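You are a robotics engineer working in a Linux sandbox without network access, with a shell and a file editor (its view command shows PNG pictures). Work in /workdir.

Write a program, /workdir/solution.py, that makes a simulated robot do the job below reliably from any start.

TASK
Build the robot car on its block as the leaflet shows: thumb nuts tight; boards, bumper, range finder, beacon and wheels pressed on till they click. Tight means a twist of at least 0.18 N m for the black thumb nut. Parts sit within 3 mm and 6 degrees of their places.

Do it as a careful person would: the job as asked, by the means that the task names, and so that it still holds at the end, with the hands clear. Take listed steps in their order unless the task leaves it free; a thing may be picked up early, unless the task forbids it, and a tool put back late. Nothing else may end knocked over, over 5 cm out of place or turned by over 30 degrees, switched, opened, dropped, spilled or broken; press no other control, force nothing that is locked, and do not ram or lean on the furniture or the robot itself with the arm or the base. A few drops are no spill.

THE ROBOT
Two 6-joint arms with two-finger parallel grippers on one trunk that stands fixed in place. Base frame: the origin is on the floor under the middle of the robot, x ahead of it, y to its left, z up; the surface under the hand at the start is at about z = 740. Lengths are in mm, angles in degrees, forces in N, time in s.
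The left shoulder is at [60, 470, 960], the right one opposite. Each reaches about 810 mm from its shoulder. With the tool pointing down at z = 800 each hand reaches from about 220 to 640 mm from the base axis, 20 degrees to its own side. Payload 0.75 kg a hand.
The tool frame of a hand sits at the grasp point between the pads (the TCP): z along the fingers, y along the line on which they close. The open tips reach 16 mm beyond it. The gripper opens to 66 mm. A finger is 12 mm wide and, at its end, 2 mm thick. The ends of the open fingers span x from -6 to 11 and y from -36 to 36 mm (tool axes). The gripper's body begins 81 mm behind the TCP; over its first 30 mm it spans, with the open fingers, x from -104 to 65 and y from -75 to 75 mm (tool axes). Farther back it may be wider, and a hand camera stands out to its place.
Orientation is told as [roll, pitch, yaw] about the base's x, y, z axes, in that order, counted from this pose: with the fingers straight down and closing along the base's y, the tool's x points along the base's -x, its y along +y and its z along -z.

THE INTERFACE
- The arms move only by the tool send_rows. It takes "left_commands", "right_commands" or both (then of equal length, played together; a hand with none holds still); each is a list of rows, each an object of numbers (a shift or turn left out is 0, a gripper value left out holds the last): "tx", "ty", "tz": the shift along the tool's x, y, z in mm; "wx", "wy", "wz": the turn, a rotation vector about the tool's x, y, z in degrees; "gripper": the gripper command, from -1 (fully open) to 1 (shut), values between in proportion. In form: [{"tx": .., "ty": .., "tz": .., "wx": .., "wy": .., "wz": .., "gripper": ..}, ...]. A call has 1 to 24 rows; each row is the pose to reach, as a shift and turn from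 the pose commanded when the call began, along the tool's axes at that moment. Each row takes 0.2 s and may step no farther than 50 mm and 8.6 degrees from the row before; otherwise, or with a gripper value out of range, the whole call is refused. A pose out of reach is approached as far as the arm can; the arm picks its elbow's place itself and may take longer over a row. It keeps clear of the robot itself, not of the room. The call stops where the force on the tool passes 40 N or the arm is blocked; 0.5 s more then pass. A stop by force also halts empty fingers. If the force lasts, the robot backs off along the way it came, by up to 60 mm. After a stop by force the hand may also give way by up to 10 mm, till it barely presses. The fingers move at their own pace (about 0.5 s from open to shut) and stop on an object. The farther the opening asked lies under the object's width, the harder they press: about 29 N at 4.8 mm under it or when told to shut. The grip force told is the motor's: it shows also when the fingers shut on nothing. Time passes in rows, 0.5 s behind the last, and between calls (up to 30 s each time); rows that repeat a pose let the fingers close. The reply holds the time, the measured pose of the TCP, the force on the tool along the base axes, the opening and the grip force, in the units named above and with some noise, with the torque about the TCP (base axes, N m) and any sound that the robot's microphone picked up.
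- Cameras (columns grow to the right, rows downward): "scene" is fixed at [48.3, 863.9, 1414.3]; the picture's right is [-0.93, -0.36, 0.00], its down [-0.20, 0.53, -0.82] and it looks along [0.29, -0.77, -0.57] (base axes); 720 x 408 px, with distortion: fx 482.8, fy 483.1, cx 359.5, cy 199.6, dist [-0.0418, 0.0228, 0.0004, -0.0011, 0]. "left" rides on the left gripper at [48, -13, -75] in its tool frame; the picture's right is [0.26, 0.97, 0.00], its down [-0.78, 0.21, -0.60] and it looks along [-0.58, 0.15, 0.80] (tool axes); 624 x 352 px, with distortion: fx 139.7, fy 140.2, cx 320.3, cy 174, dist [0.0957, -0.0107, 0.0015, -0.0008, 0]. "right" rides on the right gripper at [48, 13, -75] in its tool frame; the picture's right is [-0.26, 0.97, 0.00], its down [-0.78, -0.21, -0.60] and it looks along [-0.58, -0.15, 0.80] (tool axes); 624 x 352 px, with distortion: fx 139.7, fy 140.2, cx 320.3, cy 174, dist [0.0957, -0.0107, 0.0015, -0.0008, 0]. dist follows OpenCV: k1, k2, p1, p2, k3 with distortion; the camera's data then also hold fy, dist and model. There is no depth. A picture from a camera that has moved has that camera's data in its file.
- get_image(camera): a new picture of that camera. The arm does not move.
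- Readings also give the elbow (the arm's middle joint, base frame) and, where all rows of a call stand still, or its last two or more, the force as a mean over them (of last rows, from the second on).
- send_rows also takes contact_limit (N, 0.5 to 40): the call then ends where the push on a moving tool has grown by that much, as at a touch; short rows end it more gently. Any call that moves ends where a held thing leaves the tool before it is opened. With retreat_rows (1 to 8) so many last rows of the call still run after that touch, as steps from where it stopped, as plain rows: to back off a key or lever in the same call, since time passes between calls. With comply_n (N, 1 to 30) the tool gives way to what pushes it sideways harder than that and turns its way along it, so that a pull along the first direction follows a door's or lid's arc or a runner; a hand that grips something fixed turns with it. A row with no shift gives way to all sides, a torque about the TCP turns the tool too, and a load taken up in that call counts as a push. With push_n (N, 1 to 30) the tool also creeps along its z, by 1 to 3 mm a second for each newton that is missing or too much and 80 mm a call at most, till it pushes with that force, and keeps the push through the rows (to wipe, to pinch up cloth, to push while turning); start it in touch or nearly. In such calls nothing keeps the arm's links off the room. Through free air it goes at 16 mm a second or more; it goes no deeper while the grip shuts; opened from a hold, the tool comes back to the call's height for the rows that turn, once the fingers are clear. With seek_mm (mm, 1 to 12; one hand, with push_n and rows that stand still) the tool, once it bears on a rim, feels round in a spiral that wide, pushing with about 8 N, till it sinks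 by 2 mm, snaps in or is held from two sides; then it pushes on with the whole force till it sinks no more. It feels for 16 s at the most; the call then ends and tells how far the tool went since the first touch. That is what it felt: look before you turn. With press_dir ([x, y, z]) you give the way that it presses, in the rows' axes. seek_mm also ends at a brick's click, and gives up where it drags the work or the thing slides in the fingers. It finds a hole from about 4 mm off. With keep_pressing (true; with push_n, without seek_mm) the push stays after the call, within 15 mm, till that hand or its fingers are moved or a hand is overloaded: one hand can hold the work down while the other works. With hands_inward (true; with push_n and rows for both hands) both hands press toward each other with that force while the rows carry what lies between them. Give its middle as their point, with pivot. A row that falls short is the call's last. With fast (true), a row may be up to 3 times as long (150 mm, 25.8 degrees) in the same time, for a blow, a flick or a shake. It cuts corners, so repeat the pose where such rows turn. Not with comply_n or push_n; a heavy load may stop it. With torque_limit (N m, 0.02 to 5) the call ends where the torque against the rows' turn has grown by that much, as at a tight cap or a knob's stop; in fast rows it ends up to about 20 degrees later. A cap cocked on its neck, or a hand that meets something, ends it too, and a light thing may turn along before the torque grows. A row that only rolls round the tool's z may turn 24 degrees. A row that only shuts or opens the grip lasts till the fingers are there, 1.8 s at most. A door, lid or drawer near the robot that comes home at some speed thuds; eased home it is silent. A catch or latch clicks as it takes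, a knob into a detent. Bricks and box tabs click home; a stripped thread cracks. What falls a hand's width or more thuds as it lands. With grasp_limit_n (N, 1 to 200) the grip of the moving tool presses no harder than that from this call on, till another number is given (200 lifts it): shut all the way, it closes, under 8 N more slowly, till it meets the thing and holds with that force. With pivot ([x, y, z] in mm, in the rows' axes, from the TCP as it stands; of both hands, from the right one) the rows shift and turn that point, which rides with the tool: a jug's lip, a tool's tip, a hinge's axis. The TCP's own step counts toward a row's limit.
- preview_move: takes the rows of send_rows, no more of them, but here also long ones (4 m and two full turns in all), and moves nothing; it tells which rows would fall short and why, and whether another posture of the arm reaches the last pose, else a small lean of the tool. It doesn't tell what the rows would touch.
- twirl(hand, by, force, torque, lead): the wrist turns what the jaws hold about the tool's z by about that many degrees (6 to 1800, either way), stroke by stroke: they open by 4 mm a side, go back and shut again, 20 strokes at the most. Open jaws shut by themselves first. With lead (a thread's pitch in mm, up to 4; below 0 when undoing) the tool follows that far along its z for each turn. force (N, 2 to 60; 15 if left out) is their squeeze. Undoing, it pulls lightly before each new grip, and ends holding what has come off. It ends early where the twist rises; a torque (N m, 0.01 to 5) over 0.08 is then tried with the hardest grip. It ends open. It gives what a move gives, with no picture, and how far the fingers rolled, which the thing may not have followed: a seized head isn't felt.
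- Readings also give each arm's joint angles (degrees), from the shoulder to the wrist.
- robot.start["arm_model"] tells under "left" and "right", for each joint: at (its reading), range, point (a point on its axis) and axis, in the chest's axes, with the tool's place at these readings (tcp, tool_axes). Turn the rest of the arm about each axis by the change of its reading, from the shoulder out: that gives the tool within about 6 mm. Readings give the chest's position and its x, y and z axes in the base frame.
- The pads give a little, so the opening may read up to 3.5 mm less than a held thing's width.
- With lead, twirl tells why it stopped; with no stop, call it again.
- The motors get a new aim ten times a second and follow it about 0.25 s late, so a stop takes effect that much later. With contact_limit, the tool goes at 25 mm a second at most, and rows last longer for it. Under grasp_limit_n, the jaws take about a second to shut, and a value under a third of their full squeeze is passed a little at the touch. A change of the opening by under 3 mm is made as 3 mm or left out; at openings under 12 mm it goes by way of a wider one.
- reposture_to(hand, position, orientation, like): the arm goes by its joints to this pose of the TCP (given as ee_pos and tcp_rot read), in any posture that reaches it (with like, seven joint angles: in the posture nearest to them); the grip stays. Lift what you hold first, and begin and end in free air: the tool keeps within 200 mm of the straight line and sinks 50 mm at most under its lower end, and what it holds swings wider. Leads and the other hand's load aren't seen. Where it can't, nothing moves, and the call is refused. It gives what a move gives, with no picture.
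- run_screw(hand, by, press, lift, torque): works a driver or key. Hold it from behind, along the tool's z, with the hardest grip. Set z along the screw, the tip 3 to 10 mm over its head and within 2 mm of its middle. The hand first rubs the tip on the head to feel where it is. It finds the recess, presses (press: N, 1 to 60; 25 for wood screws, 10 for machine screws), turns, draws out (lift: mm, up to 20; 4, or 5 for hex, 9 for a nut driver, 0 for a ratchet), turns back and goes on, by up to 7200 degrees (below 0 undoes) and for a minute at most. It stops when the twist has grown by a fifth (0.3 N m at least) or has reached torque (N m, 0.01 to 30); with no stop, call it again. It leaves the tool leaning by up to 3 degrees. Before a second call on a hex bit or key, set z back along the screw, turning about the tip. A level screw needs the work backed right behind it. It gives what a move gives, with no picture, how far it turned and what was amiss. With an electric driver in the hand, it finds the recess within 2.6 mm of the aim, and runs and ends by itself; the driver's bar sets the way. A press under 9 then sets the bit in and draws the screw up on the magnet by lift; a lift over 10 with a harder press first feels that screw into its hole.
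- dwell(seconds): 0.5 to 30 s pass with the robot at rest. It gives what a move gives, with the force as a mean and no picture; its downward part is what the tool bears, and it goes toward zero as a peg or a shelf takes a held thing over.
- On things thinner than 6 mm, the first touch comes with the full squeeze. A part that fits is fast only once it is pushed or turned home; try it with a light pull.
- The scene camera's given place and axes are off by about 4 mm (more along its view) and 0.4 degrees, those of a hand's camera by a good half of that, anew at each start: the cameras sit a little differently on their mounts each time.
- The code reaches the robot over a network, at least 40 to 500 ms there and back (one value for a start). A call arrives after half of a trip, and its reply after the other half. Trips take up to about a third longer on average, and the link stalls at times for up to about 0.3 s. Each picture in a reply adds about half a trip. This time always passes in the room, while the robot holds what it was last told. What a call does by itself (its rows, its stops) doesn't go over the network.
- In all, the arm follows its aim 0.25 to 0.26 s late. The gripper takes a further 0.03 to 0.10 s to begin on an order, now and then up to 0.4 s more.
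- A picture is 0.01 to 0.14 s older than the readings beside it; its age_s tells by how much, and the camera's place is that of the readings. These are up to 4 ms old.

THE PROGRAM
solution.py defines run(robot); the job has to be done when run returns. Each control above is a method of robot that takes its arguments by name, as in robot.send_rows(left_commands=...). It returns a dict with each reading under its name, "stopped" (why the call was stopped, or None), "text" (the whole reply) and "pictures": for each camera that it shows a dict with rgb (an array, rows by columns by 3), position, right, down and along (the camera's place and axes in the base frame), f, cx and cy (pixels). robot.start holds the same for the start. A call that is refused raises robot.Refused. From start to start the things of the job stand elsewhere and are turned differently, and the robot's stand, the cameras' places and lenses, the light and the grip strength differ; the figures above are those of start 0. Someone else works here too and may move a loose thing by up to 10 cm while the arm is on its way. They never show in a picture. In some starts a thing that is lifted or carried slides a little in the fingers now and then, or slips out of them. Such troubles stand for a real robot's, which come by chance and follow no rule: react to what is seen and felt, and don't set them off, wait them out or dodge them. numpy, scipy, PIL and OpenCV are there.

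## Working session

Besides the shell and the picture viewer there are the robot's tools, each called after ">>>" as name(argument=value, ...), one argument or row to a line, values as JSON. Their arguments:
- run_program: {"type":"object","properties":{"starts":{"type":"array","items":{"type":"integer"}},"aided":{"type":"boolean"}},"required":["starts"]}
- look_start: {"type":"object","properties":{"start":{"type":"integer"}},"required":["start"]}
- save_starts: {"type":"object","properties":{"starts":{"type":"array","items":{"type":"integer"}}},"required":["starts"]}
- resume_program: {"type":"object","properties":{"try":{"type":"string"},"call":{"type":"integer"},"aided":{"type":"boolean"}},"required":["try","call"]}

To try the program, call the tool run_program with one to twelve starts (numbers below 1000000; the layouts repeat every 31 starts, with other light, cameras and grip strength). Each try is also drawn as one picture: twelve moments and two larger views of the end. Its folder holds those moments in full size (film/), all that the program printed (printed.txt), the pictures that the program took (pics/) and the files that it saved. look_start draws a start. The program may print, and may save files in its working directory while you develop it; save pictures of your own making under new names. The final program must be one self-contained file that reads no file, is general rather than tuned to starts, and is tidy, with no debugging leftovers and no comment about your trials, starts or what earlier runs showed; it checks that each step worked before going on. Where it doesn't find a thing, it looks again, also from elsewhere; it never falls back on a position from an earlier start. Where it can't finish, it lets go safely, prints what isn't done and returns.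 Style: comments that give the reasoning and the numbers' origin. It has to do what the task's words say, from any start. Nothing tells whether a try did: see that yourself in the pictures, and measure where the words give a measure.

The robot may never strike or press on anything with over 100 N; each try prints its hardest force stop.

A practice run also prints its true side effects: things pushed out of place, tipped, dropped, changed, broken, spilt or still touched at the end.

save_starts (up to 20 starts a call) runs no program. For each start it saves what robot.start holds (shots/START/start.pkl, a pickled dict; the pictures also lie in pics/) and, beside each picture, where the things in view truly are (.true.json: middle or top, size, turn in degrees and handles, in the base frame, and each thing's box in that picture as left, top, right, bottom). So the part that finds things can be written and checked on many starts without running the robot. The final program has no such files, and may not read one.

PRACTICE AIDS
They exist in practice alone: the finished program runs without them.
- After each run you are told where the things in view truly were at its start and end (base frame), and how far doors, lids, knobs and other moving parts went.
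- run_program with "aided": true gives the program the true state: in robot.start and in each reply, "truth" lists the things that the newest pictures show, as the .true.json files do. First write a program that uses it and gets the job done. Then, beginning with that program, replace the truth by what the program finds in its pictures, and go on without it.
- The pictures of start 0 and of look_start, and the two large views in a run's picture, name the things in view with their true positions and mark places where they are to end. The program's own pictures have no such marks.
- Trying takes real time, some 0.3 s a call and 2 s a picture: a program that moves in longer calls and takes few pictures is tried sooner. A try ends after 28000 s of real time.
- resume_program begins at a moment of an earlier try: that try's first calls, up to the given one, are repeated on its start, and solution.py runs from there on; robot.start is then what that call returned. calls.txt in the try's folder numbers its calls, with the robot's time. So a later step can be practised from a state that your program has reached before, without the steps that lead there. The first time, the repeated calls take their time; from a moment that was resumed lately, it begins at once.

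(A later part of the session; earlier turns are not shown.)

```bash
cd /workdir && cat src/e_arm.py
```

```text
# ----------------------------------------------------------------------------------------------
# An arm. Its joints are: waist, shoulder, elbow, forearm roll, wrist pitch, tool roll.
# ----------------------------------------------------------------------------------------------

SHOULDERS = {"left": np.array([60.0, 470.0, 960.0]), "right": np.array([60.0, -470.0, 960.0])}
UPPER_ARM, FOREARM, HAND, BEND = 305.85, 300.0, 199.7, 11.23      # from robot.start["arm_model"]
DOWN = np.diag([-1.0, 1.0, -1.0])                                 # the tool at roll, pitch, yaw 0
# Just inside the joints' ranges. The elbow also keeps off the stretched arm and the wrist pitch off
# zero, where the robot would be free to flip the posture.
LOWEST, HIGHEST = np.array([-170, -95, 24, -168, 20, -168]), np.array([170, 69.5, 170, 168, 120, 168])
LIMITS = LOWEST - 4, HIGHEST + (4, 0.7, 4, 4, 4, 4)      # for corrections and retreats, which aren't planned
JOINT_PACE = np.array([7, 4.5, 8, 12, 12, 16])      # degrees a row; faster moves trip the force stop
ROW_SHIFT, ROW_TURN, MOST_ROWS = 45.0, 7.7, 24      # 90 % of what a row may step
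# By how many degrees each joint usually trails its aim, measured in free air: by its sag, and by
# its friction against the way it went. At the shoulder both grow with the arm's reach.
LAG = np.array([[0, 0.11], [-1.3, 0.91], [-0.36, 0.36], [0, 0.26], [-0.05, 0.17], [0, 0.2]])
LAG_SPREAD = np.array([[0.02, 0.02], [0.12, 0.08], [0.08, 0.08], [0.15, 0.07], [0.12, 0.05], [0.08, 0.06]])
SCATTER = np.array([0.45, 0.45, 0.45, 0.12, 0.12, 0.12])      # of where the tool comes to rest
STIFFNESS = np.array([43, 265, 227, 10.4, 37, 10.4])          # N m per radian
FULLY_OPEN = 66.0
PLATFORM = (182, 878)       # x and z of its front edge, with the room that preview_move asks for


def links(side, q):
    """A point on each joint's axis, the axes, and the tool's pose."""
    waist = turn(Z * q[0])
    upper, fore = waist @ turn(Y * (q[1] + BEND)), waist @ turn(Y * (q[1] + q[2]))
    rolled = fore @ turn(Z * q[3])
    R = rolled @ turn(Y * q[4]) @ turn(Z * q[5])
    shoulder = SHOULDERS[side]
    elbow = shoulder + UPPER_ARM * upper[:, 2]
    wrist = elbow + FOREARM * fore[:, 2]
    return (np.array([shoulder, shoulder, elbow, wrist, wrist, wrist]),
            np.array([Z, waist[:, 1], waist[:, 1], fore[:, 2], rolled[:, 1], R[:, 2]]),
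            pose(wrist + HAND * R[:, 2], R))


def forward(side, q):
    return links(side, q)[2]


def backward(side, T, straightest=BEND):
    """The joint angles of a tool pose, or of an array of them, with the elbow up. If the elbow would
    have to be straighter than this, the tool falls short."""
    x, y, z = np.moveaxis(T[..., :3, 3] - HAND * T[..., :3, 2] - SHOULDERS[side], -1, 0)
    cosine = (x * x + y * y + z * z - UPPER_ARM ** 2 - FOREARM ** 2) / (2 * UPPER_ARM * FOREARM)
    elbow = np.arccos(np.clip(cosine, -1, np.cos(np.radians(straightest - BEND))))
    upper = np.arctan2(np.hypot(x, y), z) - np.arctan2(FOREARM * np.sin(elbow), UPPER_ARM + FOREARM * np.cos(elbow))
    waist = np.arctan2(y, x)
    cw, sw, cp, sp = np.cos(waist), np.sin(waist), np.cos(upper + elbow), np.sin(upper + elbow)
    under, beside, along = (np.stack(v, -1) for v in ((cw * cp, sw * cp, -sp), (-sw, cw, 0 * cw), (cw * sp, sw * sp, cp)))
    tool = np.einsum("...i,...ij->j...", along, T[..., :3, :3])
    roll = np.arctan2((beside * T[..., :3, 2]).sum(-1), (under * T[..., :3, 2]).sum(-1))
    q = np.stack([waist, upper, elbow, roll, np.arccos(np.clip(tool[2], -1, 1)), np.arctan2(tool[1], -tool[0])], -1)
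    return np.degrees(q) + (0, -BEND, BEND, 0, 0, 0)


def twists(side, q):
    """The six-step of the tool per degree of each joint, as columns."""
    points, axes, T = links(side, q)
    return np.r_[(np.radians(np.cross(axes, T[:3, 3] - points)) @ T[:3, :3]).T, (axes @ T[:3, :3]).T]


def leaning(side, position, lean=0.0, spin=0.0):
    """A tool pose whose fingers point down and, by lean, away from the shoulder."""
    away = heading(np.array(position) - SHOULDERS[side])
    return pose(position, turn(Z * away) @ turn(Y * -lean) @ DOWN @ turn(Z * spin))


def camera_pose(picture):
    u, _, v = np.linalg.svd(np.array([picture["right"], picture["down"], picture["along"]], float).T)
    return pose(picture["position"], u @ v)


class Failed(Exception):
    """A step didn't work, for the reason given."""


class Arm:
    """Moves the true tool, not the one that the motors tell of.

    A Kalman filter learns the difference from every picture. Its state is: an offset of each
    joint, a shift of the base, a fixed step at the tool (the camera's mount) and a step that only
    holds near the present posture. A second filter learns each joint's sag and friction, so that
    a move can be aimed beyond its goal by just what the joint will stay behind.
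    """

    LOCAL = np.array([0.4, 0.4, 0.4, 0.1, 0.1, 0.1])      # what joint offsets leave unexplained
    UNKNOWN = np.r_[[4, 2, 2, 2, 2, 2], [30, 30, 6], [1, 1, 1, 0.3, 0.3, 0.3], LOCAL]

    def __init__(self, robot, side):
        self.robot, self.side = robot, side
        self.forget()
        self.lag, self.lag_covariance = LAG.ravel().copy(), np.diag(LAG_SPREAD.ravel() ** 2)
        self.tool = Node("tool", np.eye(4))
        self.fingers = [Node("finger", np.eye(4), finger_model(s), self.tool) for s in SIDES]
        self.q, self.balance, self.blur, self.clicks = None, np.ones(3), 1.1, 0
        self.read(robot.start)
        self.aim, self.held = self.q.copy(), None
        self.told_mount = inverse(forward(side, self.q)) @ camera_pose(robot.start["pictures"][side])
        self.camera = Node("camera", self.told_mount, parent=self.tool)

    # What the readings mean.

    def forget(self):
        self.error, self.covariance = np.zeros(21), np.diag(self.UNKNOWN ** 2)

    def true_pose(self, q):
        e = self.error
        return shifted(forward(self.side, q + e[:6]), e[6:9]) @ step(e[9:15] + e[15:])

    def joints(self, T):
        """The readings at which the true tool has the pose T."""
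        e = self.error
        return backward(self.side, pose(-e[6:9]) @ T @ inverse(step(e[9:15] + e[15:])), LIMITS[0][2] + e[2]) - e[:6]

    def slack(self, T):
        """By how many degrees the joints keep off their limits at this pose."""
        q = self.joints(T)
        return np.minimum(q - LIMITS[0], LIMITS[1] - q).min()

    def over_platform(self, q, points):
        """How far these points of the tool keep from the arms' platform, as the robot reckons it."""
        return (apply(forward(self.side, q), points)[:, ::2] - PLATFORM).max(1).min()

    def call(self, control, **arguments):
        try:
            reply = getattr(self.robot, control)(**arguments)
        except self.robot.Refused as refusal:
            raise Failed(f"{control} was refused ({refusal})") from refusal
        self.clicks += any(line.startswith("heard") and "snap" in line for line in reply["text"].splitlines())
        return reply

    def read(self, reply):
        angles = Rotation.from_euler("xyz", reply[self.side + "_tcp_rot"], degrees=True)
        self.reply, self.width = reply, reply[self.side + "_grip_width"]
        self.stand(backward(self.side, pose(reply[self.side + "_ee_pos"], angles.as_matrix() @ DOWN)), self.width)

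    def stand(self, q, width):
        """Put the nodes where they are at these readings. The local error fades over 40 degrees."""
        if self.q is not None:
            kept = np.r_[np.ones(15), np.full(6, np.exp(-norm(q - self.q) / 40))]
            self.error *= kept
            self.covariance = self.covariance * np.outer(kept, kept) + np.diag((1 - kept ** 2) * self.UNKNOWN ** 2)
        self.q, self.tool.T = q, self.true_pose(q)
        for s, finger in zip(SIDES, self.fingers):
            finger.T = flat(0, s * width / 2, 0)

    def look(self):
        picture = self.call("get_image", camera=self.side)["pictures"][self.side]
        self.stand(backward(self.side, camera_pose(picture) @ inverse(self.told_mount)), self.width)
        return picture

    def view(self, picture=None):
        return View(picture or self.look(), self.camera, self.balance, self.blur)

    def sight(self, view, nodes, free, wanted, reaches=(6, 3), guess=None):
        """Fit a picture with the tool free too, and learn from where the tool turns out to be."""
        before = self.true_pose(self.q)
        J = np.c_[twists(self.side, self.q + self.error[:6]), np.r_[before[:3, :3].T, np.zeros((3, 3))],
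                  np.eye(6), np.eye(6)]
        S = J @ self.covariance @ J.T
        self.tool.expected, self.tool.covariance = before, S
        self.tool.T = before if guess is None else guess
        agreement = fit([view], nodes, [self.tool] + free, wanted, reaches)
        gain = self.covariance @ J.T @ np.linalg.inv(S)
        self.covariance = self.covariance - gain @ (S - self.tool.covariance) @ gain.T
        for _ in range(3):
            self.error = self.error + gain @ step_of(inverse(self.true_pose(self.q)) @ self.tool.T)
        return agreement

    # Moving.

    def balanced(self):
        """The aim at which the arm just carries itself where it is."""
        return self.q + self.trailing(self.q, np.zeros(6)) @ self.lag

    def relax(self):
        """Stop pushing, without moving: the joints' friction holds the arm on either side of this aim."""
        self.send([self.balanced()] * 2)

    def anchor(self, tries=3):
        """Make the commanded pose known again: rows count from it, and no reading tells it.
        Right beside the robot's own body that is refused; then the hand moves off it first."""
        self.aim = self.balanced()
        T = forward(self.side, self.aim)
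        angles = Rotation.from_matrix(T[:3, :3] @ DOWN).as_euler("xyz", degrees=True)
        try:
            self.read(self.call("reposture_to", hand=self.side, position=T[:3, 3].tolist(), orientation=angles.tolist(),
                                like=list(map(float, self.reply[self.side + "_joint angles"]))))
        except Failed:
            if tries == 1:
                raise
            away = dict(zip(("tx", "ty", "tz"), ((8, 0, 12) @ T[:3, :3]).tolist()))
            self.read(self.call("send_rows", **{self.side + "_commands": [away, away]}))
            self.anchor(tries - 1)

    def rows(self, a, b):
        """How many rows the tool needs between two sets of joint angles."""
        six = step_of(inverse(forward(self.side, a)) @ forward(self.side, b))
        return max(norm(six[:3]) / ROW_SHIFT, norm(six[3:]) / ROW_TURN)

    def send(self, aims, width=None, **options):
        """Send joint aims as rows, in halves where they are too long. Returns why the robot stopped, or None."""
        aims = [q for a, b in zip([self.aim, *aims], aims)
                for q in ([(a + b) / 2, b] if self.rows(a, b) > 1.07 else [b])]
        for first in range(0, len(aims), MOST_ROWS):
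            part, origin = aims[first:first + MOST_ROWS], inverse(forward(self.side, self.aim))
            rows = [dict(zip(("tx", "ty", "tz", "wx", "wy", "wz"), step_of(origin @ forward(self.side, q)).tolist()))
                    for q in part]
            if width is not None:
                for row in rows:
                    row["gripper"] = float(np.clip(1 - 2 * width / FULLY_OPEN, -1, 1))
            self.read(self.call("send_rows", **{self.side + "_commands": rows}, **options))
            self.aim = np.array(part[-1])
            if stopped := self.reply["stopped"] or ("out of reach" if "out of reach" in self.reply["text"] else None):
                self.anchor()
                return stopped
        return None

    def follow(self, path, pace=1.0, width=None, free=True, **options):
        """Run through a list of joint readings, easing in and out. In free air, learn from the end."""
        path = np.vstack([path[0], np.clip(path[1:], *LIMITS)])
        rows = [max(self.rows(a, b), *np.abs(b - a) / JOINT_PACE, 1e-6) for a, b in zip(path, path[1:])]
        times = np.r_[0, np.cumsum(rows)] / (0.9 * pace)
        count = int(np.ceil(times[-1] + min(2.5, 1.5 * times[-1])))
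        speed = np.minimum(3, np.minimum(np.arange(1, count + 1), np.arange(count, 0, -1)))
        at = np.cumsum(speed) / speed.sum() * times[-1]
        aims, last, way = [] if width is None else [self.aim], self.q, np.zeros(6)      # the jaws move first
        ahead = self.aim - self.q
        for q in np.array([np.interp(at, times, joint) for joint in path.T]).T:
            moves = np.abs(q - last) > 0.04
            way = np.where(moves, np.sign(q - last), way)
            ahead = np.where(moves, self.trailing(q, way) @ self.lag, ahead)
            last = np.where(moves, q, last)
            aims.append(np.minimum(last + ahead, HIGHEST + (6, 0.3, 6, 6, 5, 6)))
        travel = norm((path[-1] - path[0])[:5])
        self.lag_covariance += np.diag((LAG_SPREAD * (1, 0.4)).ravel() ** 2) * (0.01 + travel / 100)
        stopped = self.send(aims + aims[-1:], width, **options)
        if free and not stopped:
            self.learn_lag(way)
        return stopped

    def learn_lag(self, way):
        """Each joint that has moved now trails its aim by its sag and half its dead band."""
        moved = np.nonzero(way)[0]
        H = self.trailing(self.q, way)[moved]
        to_joints = np.linalg.inv(twists(self.side, self.q))[moved] * SCATTER
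        S = H @ self.lag_covariance @ H.T + to_joints @ to_joints.T + np.eye(len(moved)) * 0.06 ** 2
        gain = self.lag_covariance @ H.T @ np.linalg.inv(S)
        surprise = (self.aim - self.q)[moved] - H @ self.lag
        if surprise @ np.linalg.solve(S, surprise) < 25:          # else something was touched
            self.lag += gain @ surprise
            self.lag_covariance -= gain @ H @ self.lag_covariance

    def trailing(self, q, way):
        """The matrix that turns the lag's twelve numbers into degrees at each joint."""
        points, _, T = links(self.side, q)
        masses = np.array([points[2], points[3], T[:3, 3] - 130 * T[:3, 2]]) - points[0]
        lever = (masses @ turn(Z * q[0])[:, 0]) @ (0.6, 0.55, 1.0) / 1000      # 1 near the full reach
        rows = np.c_[np.ones(6), way]
        rows[1] *= lever, 0.17 + 0.83 * lever
        return block_diag(*rows)

    def motions(self, q, point):
        """The shift of a point of the room that rides with the tool, and the turn, per degree of each joint."""
        points, axes, _ = links(self.side, q + self.error[:6])
        return np.r_[np.radians(np.cross(axes, point - self.error[6:9] - points)).T, axes.T]

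    def bearing(self, q, point, force):
        """How far beyond q the joints have to aim for the tool to push with a force at a point."""
        return np.degrees(np.degrees(self.motions(q, point)[:3].T @ force / 1000) / STIFFNESS)

    def arc(self, goal, start=None):
        """The path on which all joints turn evenly."""
        return np.linspace(self.q if start is None else self.joints(start), self.joints(goal), 16)

    def line(self, goal, start=None):
        """The path on which the tool goes straight."""
        start = self.true_pose(self.q) if start is None else start
        six = step_of(inverse(start) @ goal)
        return np.array([self.joints(start @ step(six * share)) for share in np.linspace(0, 1, 12)])

    def miss(self, goal, point=(0, 0, 0)):
        """How far a point of the tool is from where it would be at the goal, in the room's axes."""
        return apply(goal, point) - apply(self.tool.T, point)

    def settle(self, goal, tolerance=(0.3, 0.3, 0.6), point=(0, 0, 0), tries=6, free=True):
        for _ in range(tries):
            if norm(self.miss(goal, point) / tolerance) < 1 and norm(turn_of(inverse(goal) @ self.tool.T)) < 0.7:
                return True
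            if self.follow(self.line(goal), 0.4, free=free):
                return False
        return norm(self.miss(goal, point) / tolerance) < 1

    def grip(self, width, **options):
        return self.send([self.aim], width, **options)
```

```bash
cd /workdir && cat src/f_kit.py
```

```text
# ----------------------------------------------------------------------------------------------
# The parts: their places in the car and where they can be gripped.
# ----------------------------------------------------------------------------------------------

CHASSIS_TOP = 783.8
DECK_TOP = 44.5
ON_BACK = turn(Y * -90)
PINCH = np.array([2.6, 0.0, 14.0])      # the middle of the fingertips' faces, in the tool's axes


# Points of a fingertip's face that are 2.5 mm or more from its end.
PAD = grid((-1.5, 2.6, 6.8), [0], (13.5, 11, 8))
# The jaws needn't meet a part square to its faces: 12 degrees of slant along the closing line bring the
# wrist 45 mm nearer to the shoulder, or out of a neighbour's way. A hard part turns half way back.
SLANTS = (0, 6, -6, 12, -12)


class Grip:
    """A pose of the tool in a part's frame as it comes and once the jaws are shut, the width held there
    and the opening to come with. Some grips only serve to fetch a part: held far from its middle, it
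    would turn in the jaws when it meets a rim. In a rough one it may turn even as they shut."""

    def __init__(self, T, width, spare, cost, slant=0, kept=1.0, fetch=False, rough=False):
        self.T, self.shut = T, T @ pose(PINCH, turn(X * slant * (kept - 1))) @ pose(-PINCH)
        self.width, self.opening = width, min(width + spare, FULLY_OPEN)
        self.cost, self.slant, self.fetch, self.rough = cost, abs(slant), fetch or rough, rough


def pinches(axis, width, places, spare=14.0, cost=0.0, slants=SLANTS, kept=0.5, fetch=False):
    """All grips that close along an axis on one of these places; the first place is the best."""
    grips = []
    for y, angle, slant in itertools.product((axis, -axis), range(0, 360, 6), slants):
        z = turn(axis * angle) @ (Y if axis[2] else Z)
        R = np.c_[np.cross(y, z), y, z] @ turn(X * slant)
        grips += [Grip(pose(place - R @ PINCH, R), width / np.cos(np.radians(slant)), spare,
                       cost + 0.04 * norm(np.subtract(place, places[0])) + abs(slant) / 4, slant, kept, fetch)
                  for place in places]
    return grips


def fetches(axis, width, *places):
    return pinches(axis, width, places, cost=1.3, slants=SLANTS[:3], fetch=True)


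def overturn(height):
    return pose(Z * height, turn(X * 180))


class Part(Node):
    """seat is its place on the chassis, and entry how far out of that it meets its guides or stud.
    It looks the same every period degrees about its axis (0: it is round). push is the most that it
    gets to make it click, and thread how far it is screwed down, at 1 mm a turn. lying is how it is
    turned when it lies on the table as it came. After the half turn alike, only details tell it from
    itself; a reversible part is the same either way up."""

    def __init__(self, name, solids, seat, entry, grips, period=360, axis=Z, push=0, thread=0, lying=np.eye(3),
                 alike=None, reversible=False):
        super().__init__(name, np.eye(4), solids)
        self.seat, self.entry, self.period, self.axis = flat(*seat), entry, period, axis
        self.grips = [copy.copy(grip) for grip in grips if self.pinched(grip.T, grip.width)]
        self.push, self.thread, self.lying, self.alike, self.reversible = push, thread, lying, alike, reversible
        self.out = axis if axis[2] else axis * np.sign(seat[1])      # the way in which it would come off
        self.skin, self.weight = surface(solids, 90), surface(solids, 1500)[0].mean(0)
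        self.size, self.reach = np.sqrt(self.skin[3] * len(self.skin[0])), np.abs(self.corners[:, :2]).max()
        self.found = self.fitted = False
        self.grip = None
        # How sure it is that it doesn't lie turned by alike. The kit isn't laid out upside down.
        self.votes = np.inf if alike is not None and alike[2, 2] < 0 else 0.0

    def pinched(self, tool, width):
        """Whether both fingertips bear on it, with the tool at this pose in its frame."""
        pads = apply(tool, np.vstack([PAD + Y * s * (width / 2 - 1) for s in SIDES]))
        return distance(self.solids, pads).reshape(2, -1).min(1).max() < 0.5

    def distrust(self, grip):
        """Make this grip dearer, and those like it or like its mirror image."""
        for other in self.grips:
            other.cost += 1.5 * (np.abs(np.abs(other.T[:3, 1:3]) - np.abs(grip.T[:3, 1:3])).max() < 0.2)

    def resting(self, R):
        """Its pose when it lies on the table, turned by R, with its middle over the origin."""
        return pose((*-(R @ self.middle)[:2], TABLE_TOP - (self.corners @ R[2]).min()), R)

    def raised(self):
        """How high it is over the table."""
        return apply(self.world(), self.corners)[:, 2].min() - TABLE_TOP

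    def twins(self, T):
        return [T @ pose(R=turn(self.axis * angle)) for angle in range(0, 360, self.period or 12)]

    def twin(self, T, like):
        return min(self.twins(T), key=lambda twin: norm(turn_of(inverse(twin) @ like)))

    def levelled(self, T):
        """The same pose, told so that the grips suit it: they close along the y of a round part."""
        if self.reversible and T[2, 2] < -0.5:
            T = T @ overturn(self.low[2] + self.high[2])
        return T @ flat(0, 0, 0, heading(T[2, :3])) if self.axis[2] and not self.period else T

    def off(self, T):
        """By how many mm and degrees it is off a pose."""
        here = self.world()
        if not self.period:
            angle = np.degrees(np.arccos(min((here[:3, :3] @ self.axis) @ (T[:3, :3] @ self.axis), 1)))
        else:
            angle = norm(turn_of(inverse(self.twin(T, here)) @ here))
        return norm(self.centre() - apply(T, self.middle)), angle

    def unlike_turns(self, turns, known, differ):
        """Add to the known turns those that differ from all their twins."""
        for R in turns:
            if all(differ(R, twin[:3, :3]) for other in known for twin in self.twins(pose(R=other))):
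                known.append(R)
        return known

    def overturns(self):
        """The quarter and half turns about its weight after which it isn't the same."""
        turns = self.unlike_turns(Rotation.create_group("O").as_matrix(), [], lambda a, b: np.abs(a - b).max() > 0.3)
        return [pose(self.weight, R) @ pose(-self.weight) for R in turns]

    def rests(self):
        """The turns in which it can lie: as it came, and on the faces of its hull from which it takes
        a tilt of 4 degrees to topple it, the steadiest first."""
        faces = []
        for *down, _ in np.unique(ConvexHull(self.corners).equations.round(2), axis=0):
            R = Rotation.align_vectors(-Z, down)[0].as_matrix()
            points = (self.corners - self.weight) @ R.T
            sole = ConvexHull(points[points[:, 2] < points[:, 2].min() + 0.6, :2], qhull_options="QJ")
            faces.append((np.degrees(np.arctan(sole.equations[:, 2].max() / points[:, 2].min())), R))
        steady = [self.levelled(pose(R=R))[:3, :3] for tilt, R in sorted(faces, key=lambda face: -face[0]) if tilt > 4]
        return self.unlike_turns(steady, [self.lying], lambda a, b: a[2] @ b[2] < 0.97)

    def nearest_rest(self):
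        """Its turn if it lay on the nearest of these faces, and how many degrees that is off."""
        R = self.world()[:3, :3]
        up = max((T[2, :3] for rest in self.rests for T in self.twins(pose(R=rest))), key=lambda up: up @ R[2])
        tilt = Rotation.align_vectors(Z, R @ up)[0]
        return tilt.as_matrix() @ R, np.degrees(tilt.magnitude())


def kit():
    """In the leaflet's order."""
    motor = (pinches(Y, 18.2, [(4, 0, 14), (9, 0, 16), (-9, 0, 14), (-20, 0, 13.5), (-27, 0, 14.5), (28, 0, 17)])
             + pinches(Z, 21.6, [(6, 0, 11)], cost=1, slants=[0]) + fetches(Y, 18.2, (28, 0, 4.6), (-27, 0, 7.5)))
    nut = pinches(Y, 25.4, [(0, 0, 10)], slants=[0]) + pinches(Y, 25.4, [(0, 0, 7.5)], cost=1, slants=[0], fetch=True)
    # A wheel that lies flat is as wide as the jaws. They take a chord that leaves 2 mm a side; from a
    # shorter one it would be squeezed out.
    wheel = pinches(Y, 25.4, [(0, 0, 27), (0, 0, 29.5)], kept=0.9) + fetches(X, 61.5, *grid([0], (0, 4, -4), [15]))
    # The deck is wider than the jaws. They take the range finder's guides, which lie nearly in line
    # with its weight, and as low down as the lean allows: the guides are only 5 mm high.
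    # The camera has to be on the outer side, or the deck would hide the car from it.
    deck = [grip for grip in pinches(X, 22.1, grid([-102.55], (13.2, -13.2), (7.1, 7.7, 8.3, 8.9)), spare=8,
                                     slants=[0])
            if grip.T[1, 0] * apply(grip.T, PINCH)[1] > 0]
    for grip in deck:
        grip.cost = apply(grip.T, PINCH)[2] - 7.1 + 20 * abs(grip.T[1, 2])      # leaning, it holds badly
    return [
        Part("left motor", motor_model(1), (57.65, 42, 0), 8, motor, alike=overturn(21.6)),
        Part("right motor", motor_model(-1), (57.65, -42, 0), 8, motor, alike=overturn(21.6)),
        Part("cell pack", cells_model(), (5, 0, 0), 9, pinches(X, 29.6, grid([0], (0, 10, -10, 20, -20), [17]))
             + pinches(Y, 57.8, [(0, 0, 17)], cost=1) + pinches(Z, 29.6, [(0, 0, 15)], cost=1), 180),
        Part("motor clamp", clamp_model(), (75, 0, 17), 40,
             pinches(X, 22.4, grid([0], (0, 12, -12, 24, -24), (5.5, 7))) + fetches(X, 22.4, (0, 42, 7.5), (0, -42, 7.5))
             + [grip for s in SIDES for grip in pinches(Y, 23.8, grid([0], [s * 28], (14.5, 16.5)), cost=2)], 180),
        Part("bumper", bumper_model(), (-102, 0, 0), 5, pinches(X, 17.5, grid([-2], (0, 12, -12), [13]))
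             + fetches(X, 17.5, *grid([-2], (28, -28, 42, -42), [13])) + fetches(Z, 19.8, *grid([0], (0, 14, -14), [10]))
             + fetches(Z, 13.2, *grid([0], (32, -32), [13.2])), push=33),
        Part("driver board", driver_model(), (-41, 0, 0), 6, pinches(X, 43, grid([0], [0], (4, 5.5)))
             + pinches(Y, 43, grid([0], [0], (4, 5.5))), push=25),
        Part("long spacer", spacer_model(40), (-75, 0, 0), 57, pinches(Y, 15.6, [(0, 0, 28), (0, 0, 20)], slants=[0])
             + fetches(Z, 40, (0, 0, 20), (3.5, 0, 20)), 0, reversible=True),
        Part("short spacer", spacer_model(13), (75, 0, 27), 30, pinches(Y, 15.6, [(0, 0, 7.5)], slants=[0])
             + fetches(Z, 13, (0, 0, 6.5), (3.5, 0, 6.5)), 0, reversible=True),
        Part("deck", deck_model(), (0, 0, 40), 17, deck),
        Part("front nut", nut_model(), (-75, 0, DECK_TOP), 12.5, nut, 0, thread=6),
        Part("rear nut", nut_model(), (75, 0, DECK_TOP), 12.5, nut, 0, thread=6),
        Part("controller board", controller_model(), (27.2, 0, DECK_TOP), 5,
             pinches(X, 60.6, grid([0], (0, 10, -10, 20, -20), (4.5, 6))) + fetches(X, 60.6, (0, 32, 5), (0, -32, 5)),
             push=21),
        Part("breadboard", breadboard_model(), (-35.85, 0, DECK_TOP), 5,
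             pinches(X, 44, grid([0], (0, 6, -6, 12, -12), (5.5, 7))) + fetches(X, 44, *grid([0], (30, -30), (6, 4))),
             push=25, alike=flat(0, 0, 0, 180)),
        Part("battery", battery_model(), (101.15, 0, DECK_TOP), 18, pinches(Y, 26, [(0, 0, 32), (0, 0, 25), (0, 0, 39)])
             + pinches(X, 17, [(0, 0, 32), (0, 0, 25)]), 180, alike=overturn(46.1)),
        Part("beacon", beacon_model(), (-74.8, -30, DECK_TOP), 5, pinches(Y, 16.2, [(0, 0, 20)]), 0,
             push=17, lying=ON_BACK),
        Part("range finder", finder_model(), (-104.05, 0, DECK_TOP), 5, pinches(Y, 44.8, [(2, 0, 18.2)]),
             push=21, lying=ON_BACK),
        Part("left wheel", wheel_model(), (78.7, 70, 11), 7, wheel, 0, Y, push=17),
        Part("right wheel", wheel_model(), (78.7, -70, 11), 7, wheel, 0, Y, push=17)]
```

```bash
cd /workdir && cat src/g_bench.py
```

```text
# ----------------------------------------------------------------------------------------------
# The bench: calibrating both arms on the chassis and finding the parts.
# ----------------------------------------------------------------------------------------------

# Poses of the right hand as (place, lean, spin); the left hand mirrors them. From the overview the
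# middle of the table shows clear of the fingers; the survey's views together cover its own half.
PARKED = ((280, -470, 1000), 0, 0)
AT_EASE = ((300, -230, 1030), 0, 0)
OVERVIEW = ((400, -110, 975), 28, -55)
SURVEY = (((520, -200, 930), 0, -120), ((440, -440, 930), 0, -100), ((300, -220, 930), 0, 0),
          ((280, -120, 930), 0, 60), ((560, -80, 930), 35, 120), ((600, -360, 930), 35, 120),
          ((440, -400, 930), 20, 120))
TABLE_AREA = (200, 800), (-580, 580)       # y from the chassis, which stands in the table's middle
AGREES = 0.2            # edges of the right model agree by 0.3 to 0.8, those of a wrong one by about 0.1
ON_TABLE = (6, 6, 0.3, 0.2, 0.2, 8)        # how a thing found on the table may be off: in x, y and yaw


def station(side, place, lean, spin):
    mirror = 1 if side == "right" else -1
    return leaning(side, np.multiply(place, (1, mirror, 1)), lean, spin * mirror)


class Bench:
    """What is known of the room. Its frame is the base's as the first arm reads it over the chassis."""

    def __init__(self, robot):
        self.arms = [Arm(robot, side) for side in ("right", "left")]
        self.table = Node("table", np.eye(4), [box((190, 920), (-620, 620), (700, TABLE_TOP), TABLE)])
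        self.chassis = Node("chassis", np.eye(4), chassis_model())
        self.block = Node("block", np.eye(4), block_model(), self.chassis)
        self.studs = Node("studs", np.eye(4), stud_model(), self.chassis)
        self.leaflet = Node("leaflet", np.eye(4), leaflet_model())
        self.fixed = [self.table]
        self.unseen = [Node("shanks", np.eye(4), [rod((s * 75, 0), 3.1, (0, 44), LIGHT) for s in SIDES], self.chassis)]
        self.parts = kit()
        self.deck, self.stand = self.part("deck"), Node("stand", np.eye(4), stand_model())
        self.breadboard = self.part("breadboard")

    def part(self, name):
        return next(p for p in self.parts if p.name == name)

    def known(self):
        return self.fixed + [p for p in self.parts if p.found]

    def with_last(self, node):
        """What is known, with this last: where it touches something, the edge then counts as its own."""
        return [other for other in self.known() if other is not node] + [node]

    def car(self):
        return [self.block, self.chassis] + [p for p in self.parts if p.fitted]

    def viewpoints(self, arm, target, away, spins, least_lean=0, beside=0):
        """For each spin the most upright pose, if any, from which the target shows just clear of the
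        fingertips; it is farther away where there is no room. From beside it, the views differ more."""
        points = hand_points(FULLY_OPEN)[0]
        for spin in spins:
            for lean, farther in sorted(itertools.product(range(least_lean, 60, 5), (0, 30, 60)), key=sum):
                R = leaning(arm.side, target, lean, spin)[:3, :3]
                T = pose(target - R @ (35, -np.sign(arm.camera.T[1, 3]) * beside, away + farther), R)
                if (arm.slack(T) > 5.5 and arm.over_platform(arm.joints(T), points) > 10
                        and clearance(self.known(), apply(T, points)) > 12):
                    yield T
                    break

    def adapt(self, arm, picture):
        """Learn a camera's colour cast from the table, and its mount and blur from the fingers."""
        e = Evidence(arm.view(picture), [self.table], arm.fingers)
        index, shows = e.pixels(apply(inverse(e.view.camera.T), lattice((300, 640), (-400, 400), 10) + Z * TABLE_TOP))
        arm.balance = arm.balance * TABLE / np.median(e.view.image.reshape(-1, 3)[index[shows]], 0)
        view = arm.view(picture)
        arm.camera.expect((4, 4, 6, 0.05, 0.05, 0.05))
        snap(view, arm.fingers, arm.fingers, arm.camera, grid(evenly(6, 2), evenly(6, 2), evenly(12, 2), [0], [0], [0]), 24)
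        fit([view], arm.fingers, [arm.camera], arm.fingers, (12, 8, 5, 3))

        def likeness(blur):
            view.blur = blur
            best = np.sort(Edges(view, arm.fingers, arm.fingers, 2).correlation.max(1))
            return best[-len(best) // 3:].mean()

        arm.blur = max((0.7, 0.9, 1.2, 1.5, 1.9), key=likeness)

    def sight_car(self, arm, view, reaches=(6, 3), guess=None):
        agreement = arm.sight(view, self.known() + arm.fingers, [], self.car(), reaches, guess)
        return agreement[self.chassis][0]

    def calibrate(self, arm):
        """Find the chassis, then look at it in different postures to part the joints' offsets."""
        place, lean, spin = OVERVIEW
        for shift in ((0, 0, 0), (-40, 30, 20), (40, -30, 0)):
            arm.follow(arm.arc(station(arm.side, np.add(place, shift), lean, spin)), width=FULLY_OPEN)
            picture = arm.look()
            self.adapt(arm, picture)
            view = arm.view(picture)
            score, T = search([Evidence(view, [self.table], arm.fingers)], surface(self.chassis.solids, 300),
                              [flat(0, 0, CHASSIS_TOP)], range(-12, 13, 6), lattice((420, 640), (-170, 170), 6))
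            if T is None:
                continue
            if self.chassis not in self.fixed:
                self.chassis.T, self.table.T = flat(*T[:3, 3]), flat(0, T[1, 3], 0)
                self.fixed += [self.block, self.chassis, self.studs]
            # First by its outline alone: from far off, one guide would be taken for the next.
            outline = [self.block, Node("plate", np.eye(4), self.chassis.solids[:2], self.chassis)]
            arm.sight(view, [self.table] + outline + arm.fingers, [], outline, (20, 20, 14, 10, 6),
                      self.chassis.T @ inverse(T) @ arm.tool.T)
            arm.covariance = np.diag(arm.UNKNOWN ** 2)      # that step was too long to be linear
            agreement = self.sight_car(arm, view, (6, 4, 3))
            note("chassis", arm.side, score, step_of(T), agreement, arm.error[:9], arm.blur)
            if agreement > 0.25:
                break
            arm.forget()
        else:
            raise Failed("the chassis wasn't found")
        if arm is self.arms[0]:                # the search's coarse place needn't stay in the frame
            self.chassis.T = shifted(self.chassis.T, -arm.error[6:9] * (1, 1, 0))
            arm.error[6:8] = 0
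            arm.stand(arm.q, arm.width)
        evidence = [Evidence(view, self.known(), arm.fingers)]
        across = wrap(heading(self.chassis.T[:3, 3] - SHOULDERS[arm.side]) + 90, 180)
        return evidence + [self.glance(arm, T, (10, 6, 3))
                           for T in self.viewpoints(arm, self.chassis.T[:3, 3], 130, (-across, 180 - across))]

    def glance(self, arm, T=None, reaches=(5, 3)):
        if T is not None:
            arm.follow(arm.arc(T), width=FULLY_OPEN)
        view, before = arm.view(), arm.tool.T
        agreement = self.sight_car(arm, view, reaches)
        note("glance", arm.side, agreement, step_of(inverse(before) @ arm.tool.T))
        return Evidence(view, self.known(), arm.fingers)

    def park(self, arm):
        arm.follow(arm.arc(station(arm.side, *PARKED)))

    def survey(self):
        evidence = []
        for arm in self.arms:
            arm.anchor()
        self.park(self.arms[1])
        for arm in self.arms:
            evidence += self.calibrate(arm)
            evidence += [self.glance(arm, station(arm.side, *s)) for s in SURVEY]
            self.park(arm)
        return evidence

    def fit_on_table(self, node, T, evidence, reaches=(5, 3), count=3):
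        """Put a thing where a search saw it and fit it to the nearest pictures that show it."""
        node.T, node.parent = T, None
        node.expect(ON_TABLE, pose(node.centre()))
        return fit(showing(node, evidence)[:count], self.with_last(node), [node], [node], reaches)[node][0]

    def explain(self, node, evidence):
        for e in evidence:
            e.explain(self.known(), e.view.window([node], 4))

    def find_leaflet(self, evidence):
        """Its lower edge is a line with bare table before it and at its ends, and none behind it."""
        cells = lattice((540, 900), (-540, 540), 6)
        odd = oddness(evidence, cells + Z * (TABLE_TOP + 2)).reshape(61, -1)
        behind = lattice((6, 30), (-204, 204), 12)
        bare = np.vstack([lattice((-18, -6), (-204, 204), 12), lattice((0, 12), (-246, -222), 6),
                          lattice((0, 12), (222, 246), 6)])
        shifts, best = lattice((620, 800), (-240, 240), 6), (0.3, None)
        for yaw in range(-24, 25, 2):
            at = [((shifts[:, None] + apply(flat(0, 0, 0, yaw), p) - cells[0]) / 6 + 0.5).astype(int) for p in (behind, bare)]
            inside, outside = (odd[i[..., 0].clip(0, 60), i[..., 1]].mean(1) for i in at)
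            k = (inside - outside).argmax()
            best = max(best, (inside[k] - outside[k], flat(*shifts[k, :2], TABLE_TOP, yaw)), key=lambda b: b[0])
        if best[1] is not None:
            agreement = self.fit_on_table(self.leaflet, best[1], evidence, (10, 6, 4), 5)
            note("leaflet", best[0], agreement, step_of(best[1]), step_of(self.leaflet.T))
            self.fixed.append(self.leaflet)
            self.explain(self.leaflet, evidence)

    def guess(self, part, evidence, shifts, R):
        """Search for a part that lies turned by R; returns its score and pose."""
        period = part.period if abs((R @ part.axis)[2]) > 0.9 else 360
        return search(evidence, part.skin, [part.resting(R)], range(0, period or 1, 15), shifts)

    def judge(self, part, T, evidence):
        """Fit a guess, and the same turned end for end. Returns the better one's agreement and pose.

        A wheel or the breadboard looks alike both ways from afar, so it is taken to face as it did.
        """
        faced, middle, fits = part.T[:3, :3] @ Y, pose(apply(T, part.middle)), []
        for start in (T, middle @ flat(0, 0, 0, 180) @ inverse(middle) @ T):
            if (part.axis[2] and part is not self.breadboard) or start[:3, 1] @ faced > -0.01 or abs(start[2, 1]) > 0.7:
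                fits.append((self.fit_on_table(part, start, evidence), part.T))
        return max(fits, key=lambda f: f[0])

    def find_all(self, evidence):
        """What explains the most comes first, so that no small part is seen in a corner of a big one."""
        self.find_leaflet(evidence)
        shifts = {part: lattice(*TABLE_AREA, 5) + Y * self.chassis.T[1, 3] for part in self.parts}
        shifts[self.deck] -= Z * self.stand.low[2]
        guesses, tries = {}, dict.fromkeys(self.parts, 4)
        while wanted := [p for p in self.parts if not p.found and tries[p]]:
            for part in wanted:
                if part not in guesses:
                    guesses[part] = self.guess(part, evidence, shifts[part], part.lying)
            part = max(wanted, key=lambda p: (guesses[p][0] - 0.15) * p.size)
            score, T = guesses.pop(part)
            if T is None:
                tries[part] = 0
                continue
            tries[part] -= 1
            part.T = np.eye(4)
            agreement, part.T = self.judge(part, T, evidence)
            note("find", part.name, score, agreement, part.centre().round(), round(heading(part.T[:3, 0])))
            if agreement > AGREES:
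                part.found = True
                self.explain(part, evidence)
                guesses = {p: g for p, g in guesses.items() if g[1] is None
                           or norm(apply(g[1], p.middle) - part.centre()) > (p.size + part.size) / 2}
            else:
                shifts[part] = shifts[part][np.linalg.norm((shifts[part] - apply(T, part.middle))[:, :2], axis=1) > 20]
        for kind in ("motor", "wheel"):                       # of a pair, each lies on its own side
            left, right = self.part("left " + kind), self.part("right " + kind)
            if left.found and right.found and left.centre()[1] < right.centre()[1]:
                left.T, right.T = right.T, left.T
        if self.deck.found:
            self.stand.T = self.deck.T.copy()
            self.fixed.append(self.stand)
```

```bash
cd /workdir && cat src/h_plan.py
```

```text
# ----------------------------------------------------------------------------------------------
# Planning: which hand takes a part how, and where it is set down if one grip can't do it all.
# ----------------------------------------------------------------------------------------------

def finger_points(s):
    """Points on a finger: rings round the wedge, close together at its tip, and some on the rest."""
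    wedge, *rest = finger_model(s)
    tip, waist = wedge.corners[[0, 1, 3, 2]], wedge.corners[[4, 5, 7, 6]]
    rings = [tip + (waist - tip) * share for share in (0, 0.05, 0.1, 0.17, 0.25, 0.35, 0.47, 0.6, 0.8, 1)]
    return np.vstack([ring + (np.roll(ring, 1, 0) - ring) * share for ring in rings for share in (0, 1 / 3, 2 / 3)]
                     + [surface(rest, 60)[0]] + [solid.corners for solid in rest])


# The rail, the hand camera, the housing opposite it and the wrist, within the span that the task tells.
BODY = [box((-25, 25), (-75, 75), (-111, -81), DARK), box((25, 66), (-30, 30), (-111, -70), DARK),
        box((-104, -25), (-35, 35), (-135, -90), DARK), box((-35, 35), (-35, 35), (-240, -111), DARK)]
FINGER_POINTS = [finger_points(s) for s in SIDES]
BODY_POINTS = np.vstack([surface(BODY, 200)[0]] + [solid.corners for solid in BODY])
STEEPEST = 62.0         # degrees from upright; beyond it the rail meets the table
RELEASE = 5.0           # mm that the jaws open to let go
LIFT, HOVER = 22.0, 14.0    # mm that a part is lifted off the table, and held over its entry
NUT_PLAY = 6.0          # mm that the jaws open to go back round a nut
LEG_RISK = 3.0          # each grip and set-down is a risk of its own, as much as a very awkward posture
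STANDOFF = 45.0         # mm from which the hand looks at a thing and comes in


def hand_points(opening):
    """The hand's outside, and the room each point needs: more, the farther it is from the tips."""
    points = np.vstack([p + Y * s * opening / 2 for s, p in zip(SIDES, FINGER_POINTS)] + [BODY_POINTS])
    return points, np.minimum(0.06 * (16 - points[:, 2]), 7)


OUTLINE, OUTLINE_MARGINS = (points[ConvexHull(hand_points(30)[0]).vertices] for points in hand_points(30))


def clearance(obstacles, points, margins=0.0, enough=15.0):
    """The least room between these points and the obstacles, beyond the margins."""
    margins, least = np.broadcast_to(margins, len(points)), enough
    for node in obstacles:
        p = apply(inverse(node.world()), points)
        near = np.maximum(node.low - p, p - node.high).max(1) - margins < least
        if near.any():
            least = min(least, (distance(node.solids, p[near]) - margins[near]).min())
    return least


def backed(T, by):
    return T @ flat(0, 0, -by)


def strain(arm, tools, rise):
    """How awkward it is for an arm to take these poses and to rise from them; inf if it can't.
    Near the stretched arm a millimetre takes degrees of the shoulder, which has the most friction."""
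    raised = tools.copy()
    raised[..., 2, 3] += rise
    q = arm.joints(np.array([tools, raised]))
    lean = np.degrees(np.arccos(np.clip(-tools[..., 2, 2], -1, 1)))
    room = np.minimum(q - LOWEST, HIGHEST - q).min((0, -1))
    cost = ((lean / 45) ** 2 + (q[0, ..., 5] / 250) ** 2 + 5 / (np.abs(room) + 1)
            + 4 * np.exp((LOWEST[2] - q[..., 2].min(0)) / 12))
    return np.where((lean < STEEPEST) & (room > 1.2), cost, np.inf)


class Leg:
    """One hand carries a part, held by a grip, from one pose to another; the last leg ends in its seat."""

    def __init__(self, part, arm, grip, start, end, last, cost):
        self.part, self.arm, self.grip = part, arm, grip
        self.start, self.end, self.last, self.cost = start, end, last, cost


def efforts(arms, tools, rise):
    """The strain of these poses for one arm, then for the other; inf where the hand meets the table."""
    cost = np.full((len(arms), len(tools)), np.inf)
    possible = np.nonzero(tools[:, 2, 2] < 0)[0]
    lowest = (tools[possible, 2, :3] @ OUTLINE.T - OUTLINE_MARGINS).min(1) + tools[possible, 2, 3]
    possible = possible[lowest > TABLE_TOP]
    cost[:, possible] = [strain(arm, tools[possible], rise) for arm in arms]
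    return cost.ravel()


def sweep(grip, seated):
    """The points that the hand passes on its way in or out, in the part's frame, and the room they need."""
    points, margins = hand_points(min(grip.opening, grip.width + RELEASE) if seated else grip.opening)
    tools = [backed(grip.shut if seated else grip.T, by) for by in (0, 20, STANDOFF)]
    return np.vstack([apply(tool, points) for tool in tools]), np.tile(margins, len(tools))


def grazing(part, grip, seated):
    """The cost of the hand's lack of room at the part itself."""
    room = clearance([part], apply(part.world(), sweep(grip, seated)[0]), 0.0, 4.0)
    return max(1.5 - room, 0) if room > 0.3 else np.inf


def crowding(part, T, grip, seated, obstacles):
    """The cost of the hand's lack of room among other things, at a pose of the part."""
    swept, margins = sweep(grip, seated)
    aside = part.out * (1, 1, 0) * RELEASE * seated              # a wheel clicks before it is quite home
    room = clearance(obstacles, apply(T, swept) + aside, margins, 4.0)
    return 0.25 * (4 - room) if room > 0.3 else np.inf


def cheapest(arms, part, grips, stops, goals, obstacles):
    """The first leg of the cheapest chain of up to four from where the part is, by way of stops, to
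    one of the goals; with no goals, to any stop.

    cost holds a row for each pose of the part and a column for each hand and grip. Room for the
    hand is dear to work out, so it is only added where the cheapest chain passes.
    """
    starts = part.twins(part.world())
    poses = np.array(starts + stops + goals)
    kind = np.repeat([0, 1, 2], [len(starts), len(stops), len(goals)])
    meets, holds = np.array([grip.T for grip in grips]), np.array([grip.shut for grip in grips])
    cost = np.array([efforts(arms, T @ holds, part.entry + HOVER) if k == 2 else efforts(arms, T @ meets, LIFT)
                     for T, k in zip(poses, kind)])
    cost += np.tile([grip.cost for grip in grips], len(arms))
    turned_over = poses[:, 2, :3] @ poses[0, 2, :3] < 0.99
    cost[np.ix_(turned_over, np.tile([grip.rough for grip in grips], len(arms)))] = np.inf
    cost[np.ix_(kind == 2, np.tile([grip.fetch for grip in grips], len(arms)))] = np.inf
    columns = np.nonzero(np.isfinite(cost).sum(0) > 1)[0]
    cost, checked = cost[:, columns], set()
    while len(columns):
        total, trail, best = np.where(kind == 0, 0.0, np.inf), [], (np.inf, 0, 0)
        for depth in range(4 if stops and goals else 1):
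            rows = np.nonzero(total + LEG_RISK < best[0])[0]
            if not len(rows):
                break
            taken = total[rows, None] + cost[rows]
            left = taken.min(0) + cost + LEG_RISK
            trail.append((rows[taken.argmin(0)], left.argmin(1)))
            total = left.min(1)
            finished = np.where(kind == kind[-1], total, np.inf)
            best = min(best, (finished.min(), depth, finished.argmin()))
            total[kind != 1] = np.inf
        if not np.isfinite(best[0]) or kind[-1] == 0:
            break
        chain, end = [], best[2]
        for came_from, held_by in trail[best[1]::-1]:
            chain.append((came_from[held_by[end]], held_by[end], end))
            end = chain[-1][0]
        fresh = {(row, column) for a, column, b in chain for row in (a, b)} - checked
        for row, column in fresh or [chain[-1][:2]]:
            arm, grip = arms[columns[column] // len(grips)], grips[columns[column] % len(grips)]
            if not fresh:
                return Leg(part, arm, grip, poses[row], poses[chain[-1][2]], kind[chain[-1][2]] == 2, best[0])
            seated = kind[row] == 2
            if (grip, seated) not in checked:
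                cost[np.ix_((kind == 2) == seated, columns % len(grips) == columns[column] % len(grips))] += (
                    grazing(part, grip, seated))
            cost[row, column] += crowding(part, poses[row], grip, seated, obstacles)
            checked.add((grip, seated))
            if arm.over_platform(arm.joints(poses[row] @ grip.T), np.vstack([OUTLINE, OUTLINE - Z * STANDOFF])) < 3:
                cost[row, column] = np.inf
        checked |= fresh
    return None


def askew(part):
    """The level grips, turned about the vertical: with them the tool can lean toward a far part that
    lies across its way."""
    up, grips = part.world()[2, :3], []
    for grip, yaw in itertools.product(part.grips, (15, -15, 30, -30, 45, -45)):
        width = (grip.width + 10 * np.sin(np.radians(abs(yaw)))) / np.cos(np.radians(yaw))      # a tip is 10 wide
        if abs(grip.T[:3, 1] @ up) < 0.05 and grip.T[:3, 2] @ up < -0.4 and width < FULLY_OPEN - 3:
            pinch = pose(apply(grip.T, PINCH))
            grips.append(Grip(pinch @ pose(R=turn(up * yaw)) @ inverse(pinch) @ grip.T, width, 12,
                              grip.cost + 3 + abs(yaw) / 10, rough=True))
    return grips


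def free_poses(part, rests, obstacles):
    """Poses on the table with room round the part and its grip near both arms: for each of these
    rests and each yaw the best three."""
    free = np.uint8(relief(obstacles) == 0)
    free[:TABLE_AREA[0][0] - MAP_CORNER[0]] = 0
    room = cv2.distanceTransform(free, cv2.DIST_L2, 3)
    places, poses = lattice((230, 470), (-210, 210), 10), []
    for R in rests:
        for yaw in range(0, 360, 15):
            T = part.resting(turn(Z * yaw) @ R)
            T = shifted(T, -apply(T @ part.grips[0].T, PINCH) * (1, 1, 0))
            least = room[on_map(places[:, None] + apply(T, np.vstack([part.skin[0], part.corners[::3]])))].min(1)
            worth = np.where(least > 8, np.minimum(least, 40) - 0.15 * np.linalg.norm(places - (310, 0, 0), axis=1), -np.inf)
            for _ in range(3):
                if np.isfinite(worth.max()):
                    poses.append(shifted(T, places[worth.argmax()]))
                    worth[np.linalg.norm(places - places[worth.argmax()], axis=1) < 50] = -np.inf
    return poses


def plan(arms, part, goals, obstacles):
    """The next leg of a part's way to one of the goals, or None."""
    leg = cheapest(arms, part, part.grips, [], goals, obstacles) if goals else None
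    if leg is not None and leg.cost < 3 * LEG_RISK + 0.5:        # two legs cost that much at best
        return leg
    # It is set down as it lies now, or upright; only if that doesn't do, on any face.
    now = part.nearest_rest()[0]
    for choice in ([now] + [np.eye(3)] * int(now[2, 2] < 0.7 and part.axis[2]), [now] + part.rests):
        if leg := cheapest(arms, part, part.grips + askew(part), free_poses(part, choice, obstacles), goals, obstacles):
            break
    return leg


def stroke(arms, nut, seat, obstacles):
    """The hand, the grip and the yaws with which a nut on its stud can be turned farthest at a time.

    A hand that has to lean to reach the nut swings round it on a cone.
    """
    yaws, best = np.arange(0, -720, -4), (0, None)
    turns = np.array([seat @ flat(0, 0, 0, yaw) for yaw in yaws])
    points, margins = hand_points(nut.grips[0].width + NUT_PLAY)
    for grip in sorted((g for g in nut.grips if g.T[2, 2] < -0.5 and g.T[1, 1] > 0 and not g.fetch), key=lambda g: g.T[2, 2]):
        tools = turns @ grip.T
        for arm in arms:
            good = strain(arm, tools, nut.thread + 6) < 3.2
            if min(good.sum() * 2, 300) <= best[0]:
                continue
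            room = [ok and clearance(obstacles, apply(T, points), margins, 1.0) >= 1
                    for ok, T in zip(good[:90], tools)]
            good &= np.tile(room, 2)
            joined = good[1:] & good[:-1] & (np.abs(np.diff(arm.joints(tools), axis=0)).max(1) < 15)
            ends = np.nonzero(np.diff(np.r_[0, joined, 0]))[0].reshape(-1, 2)
            for first, last in ends:
                spare = max(last - first - 75, 0) // 2
                run = yaws[first + spare:last + 1 - spare]
                best = max(best, (min(run[0] - run[-1], 300), (arm, grip, run)), key=lambda b: b[0])
    return best[1]
```

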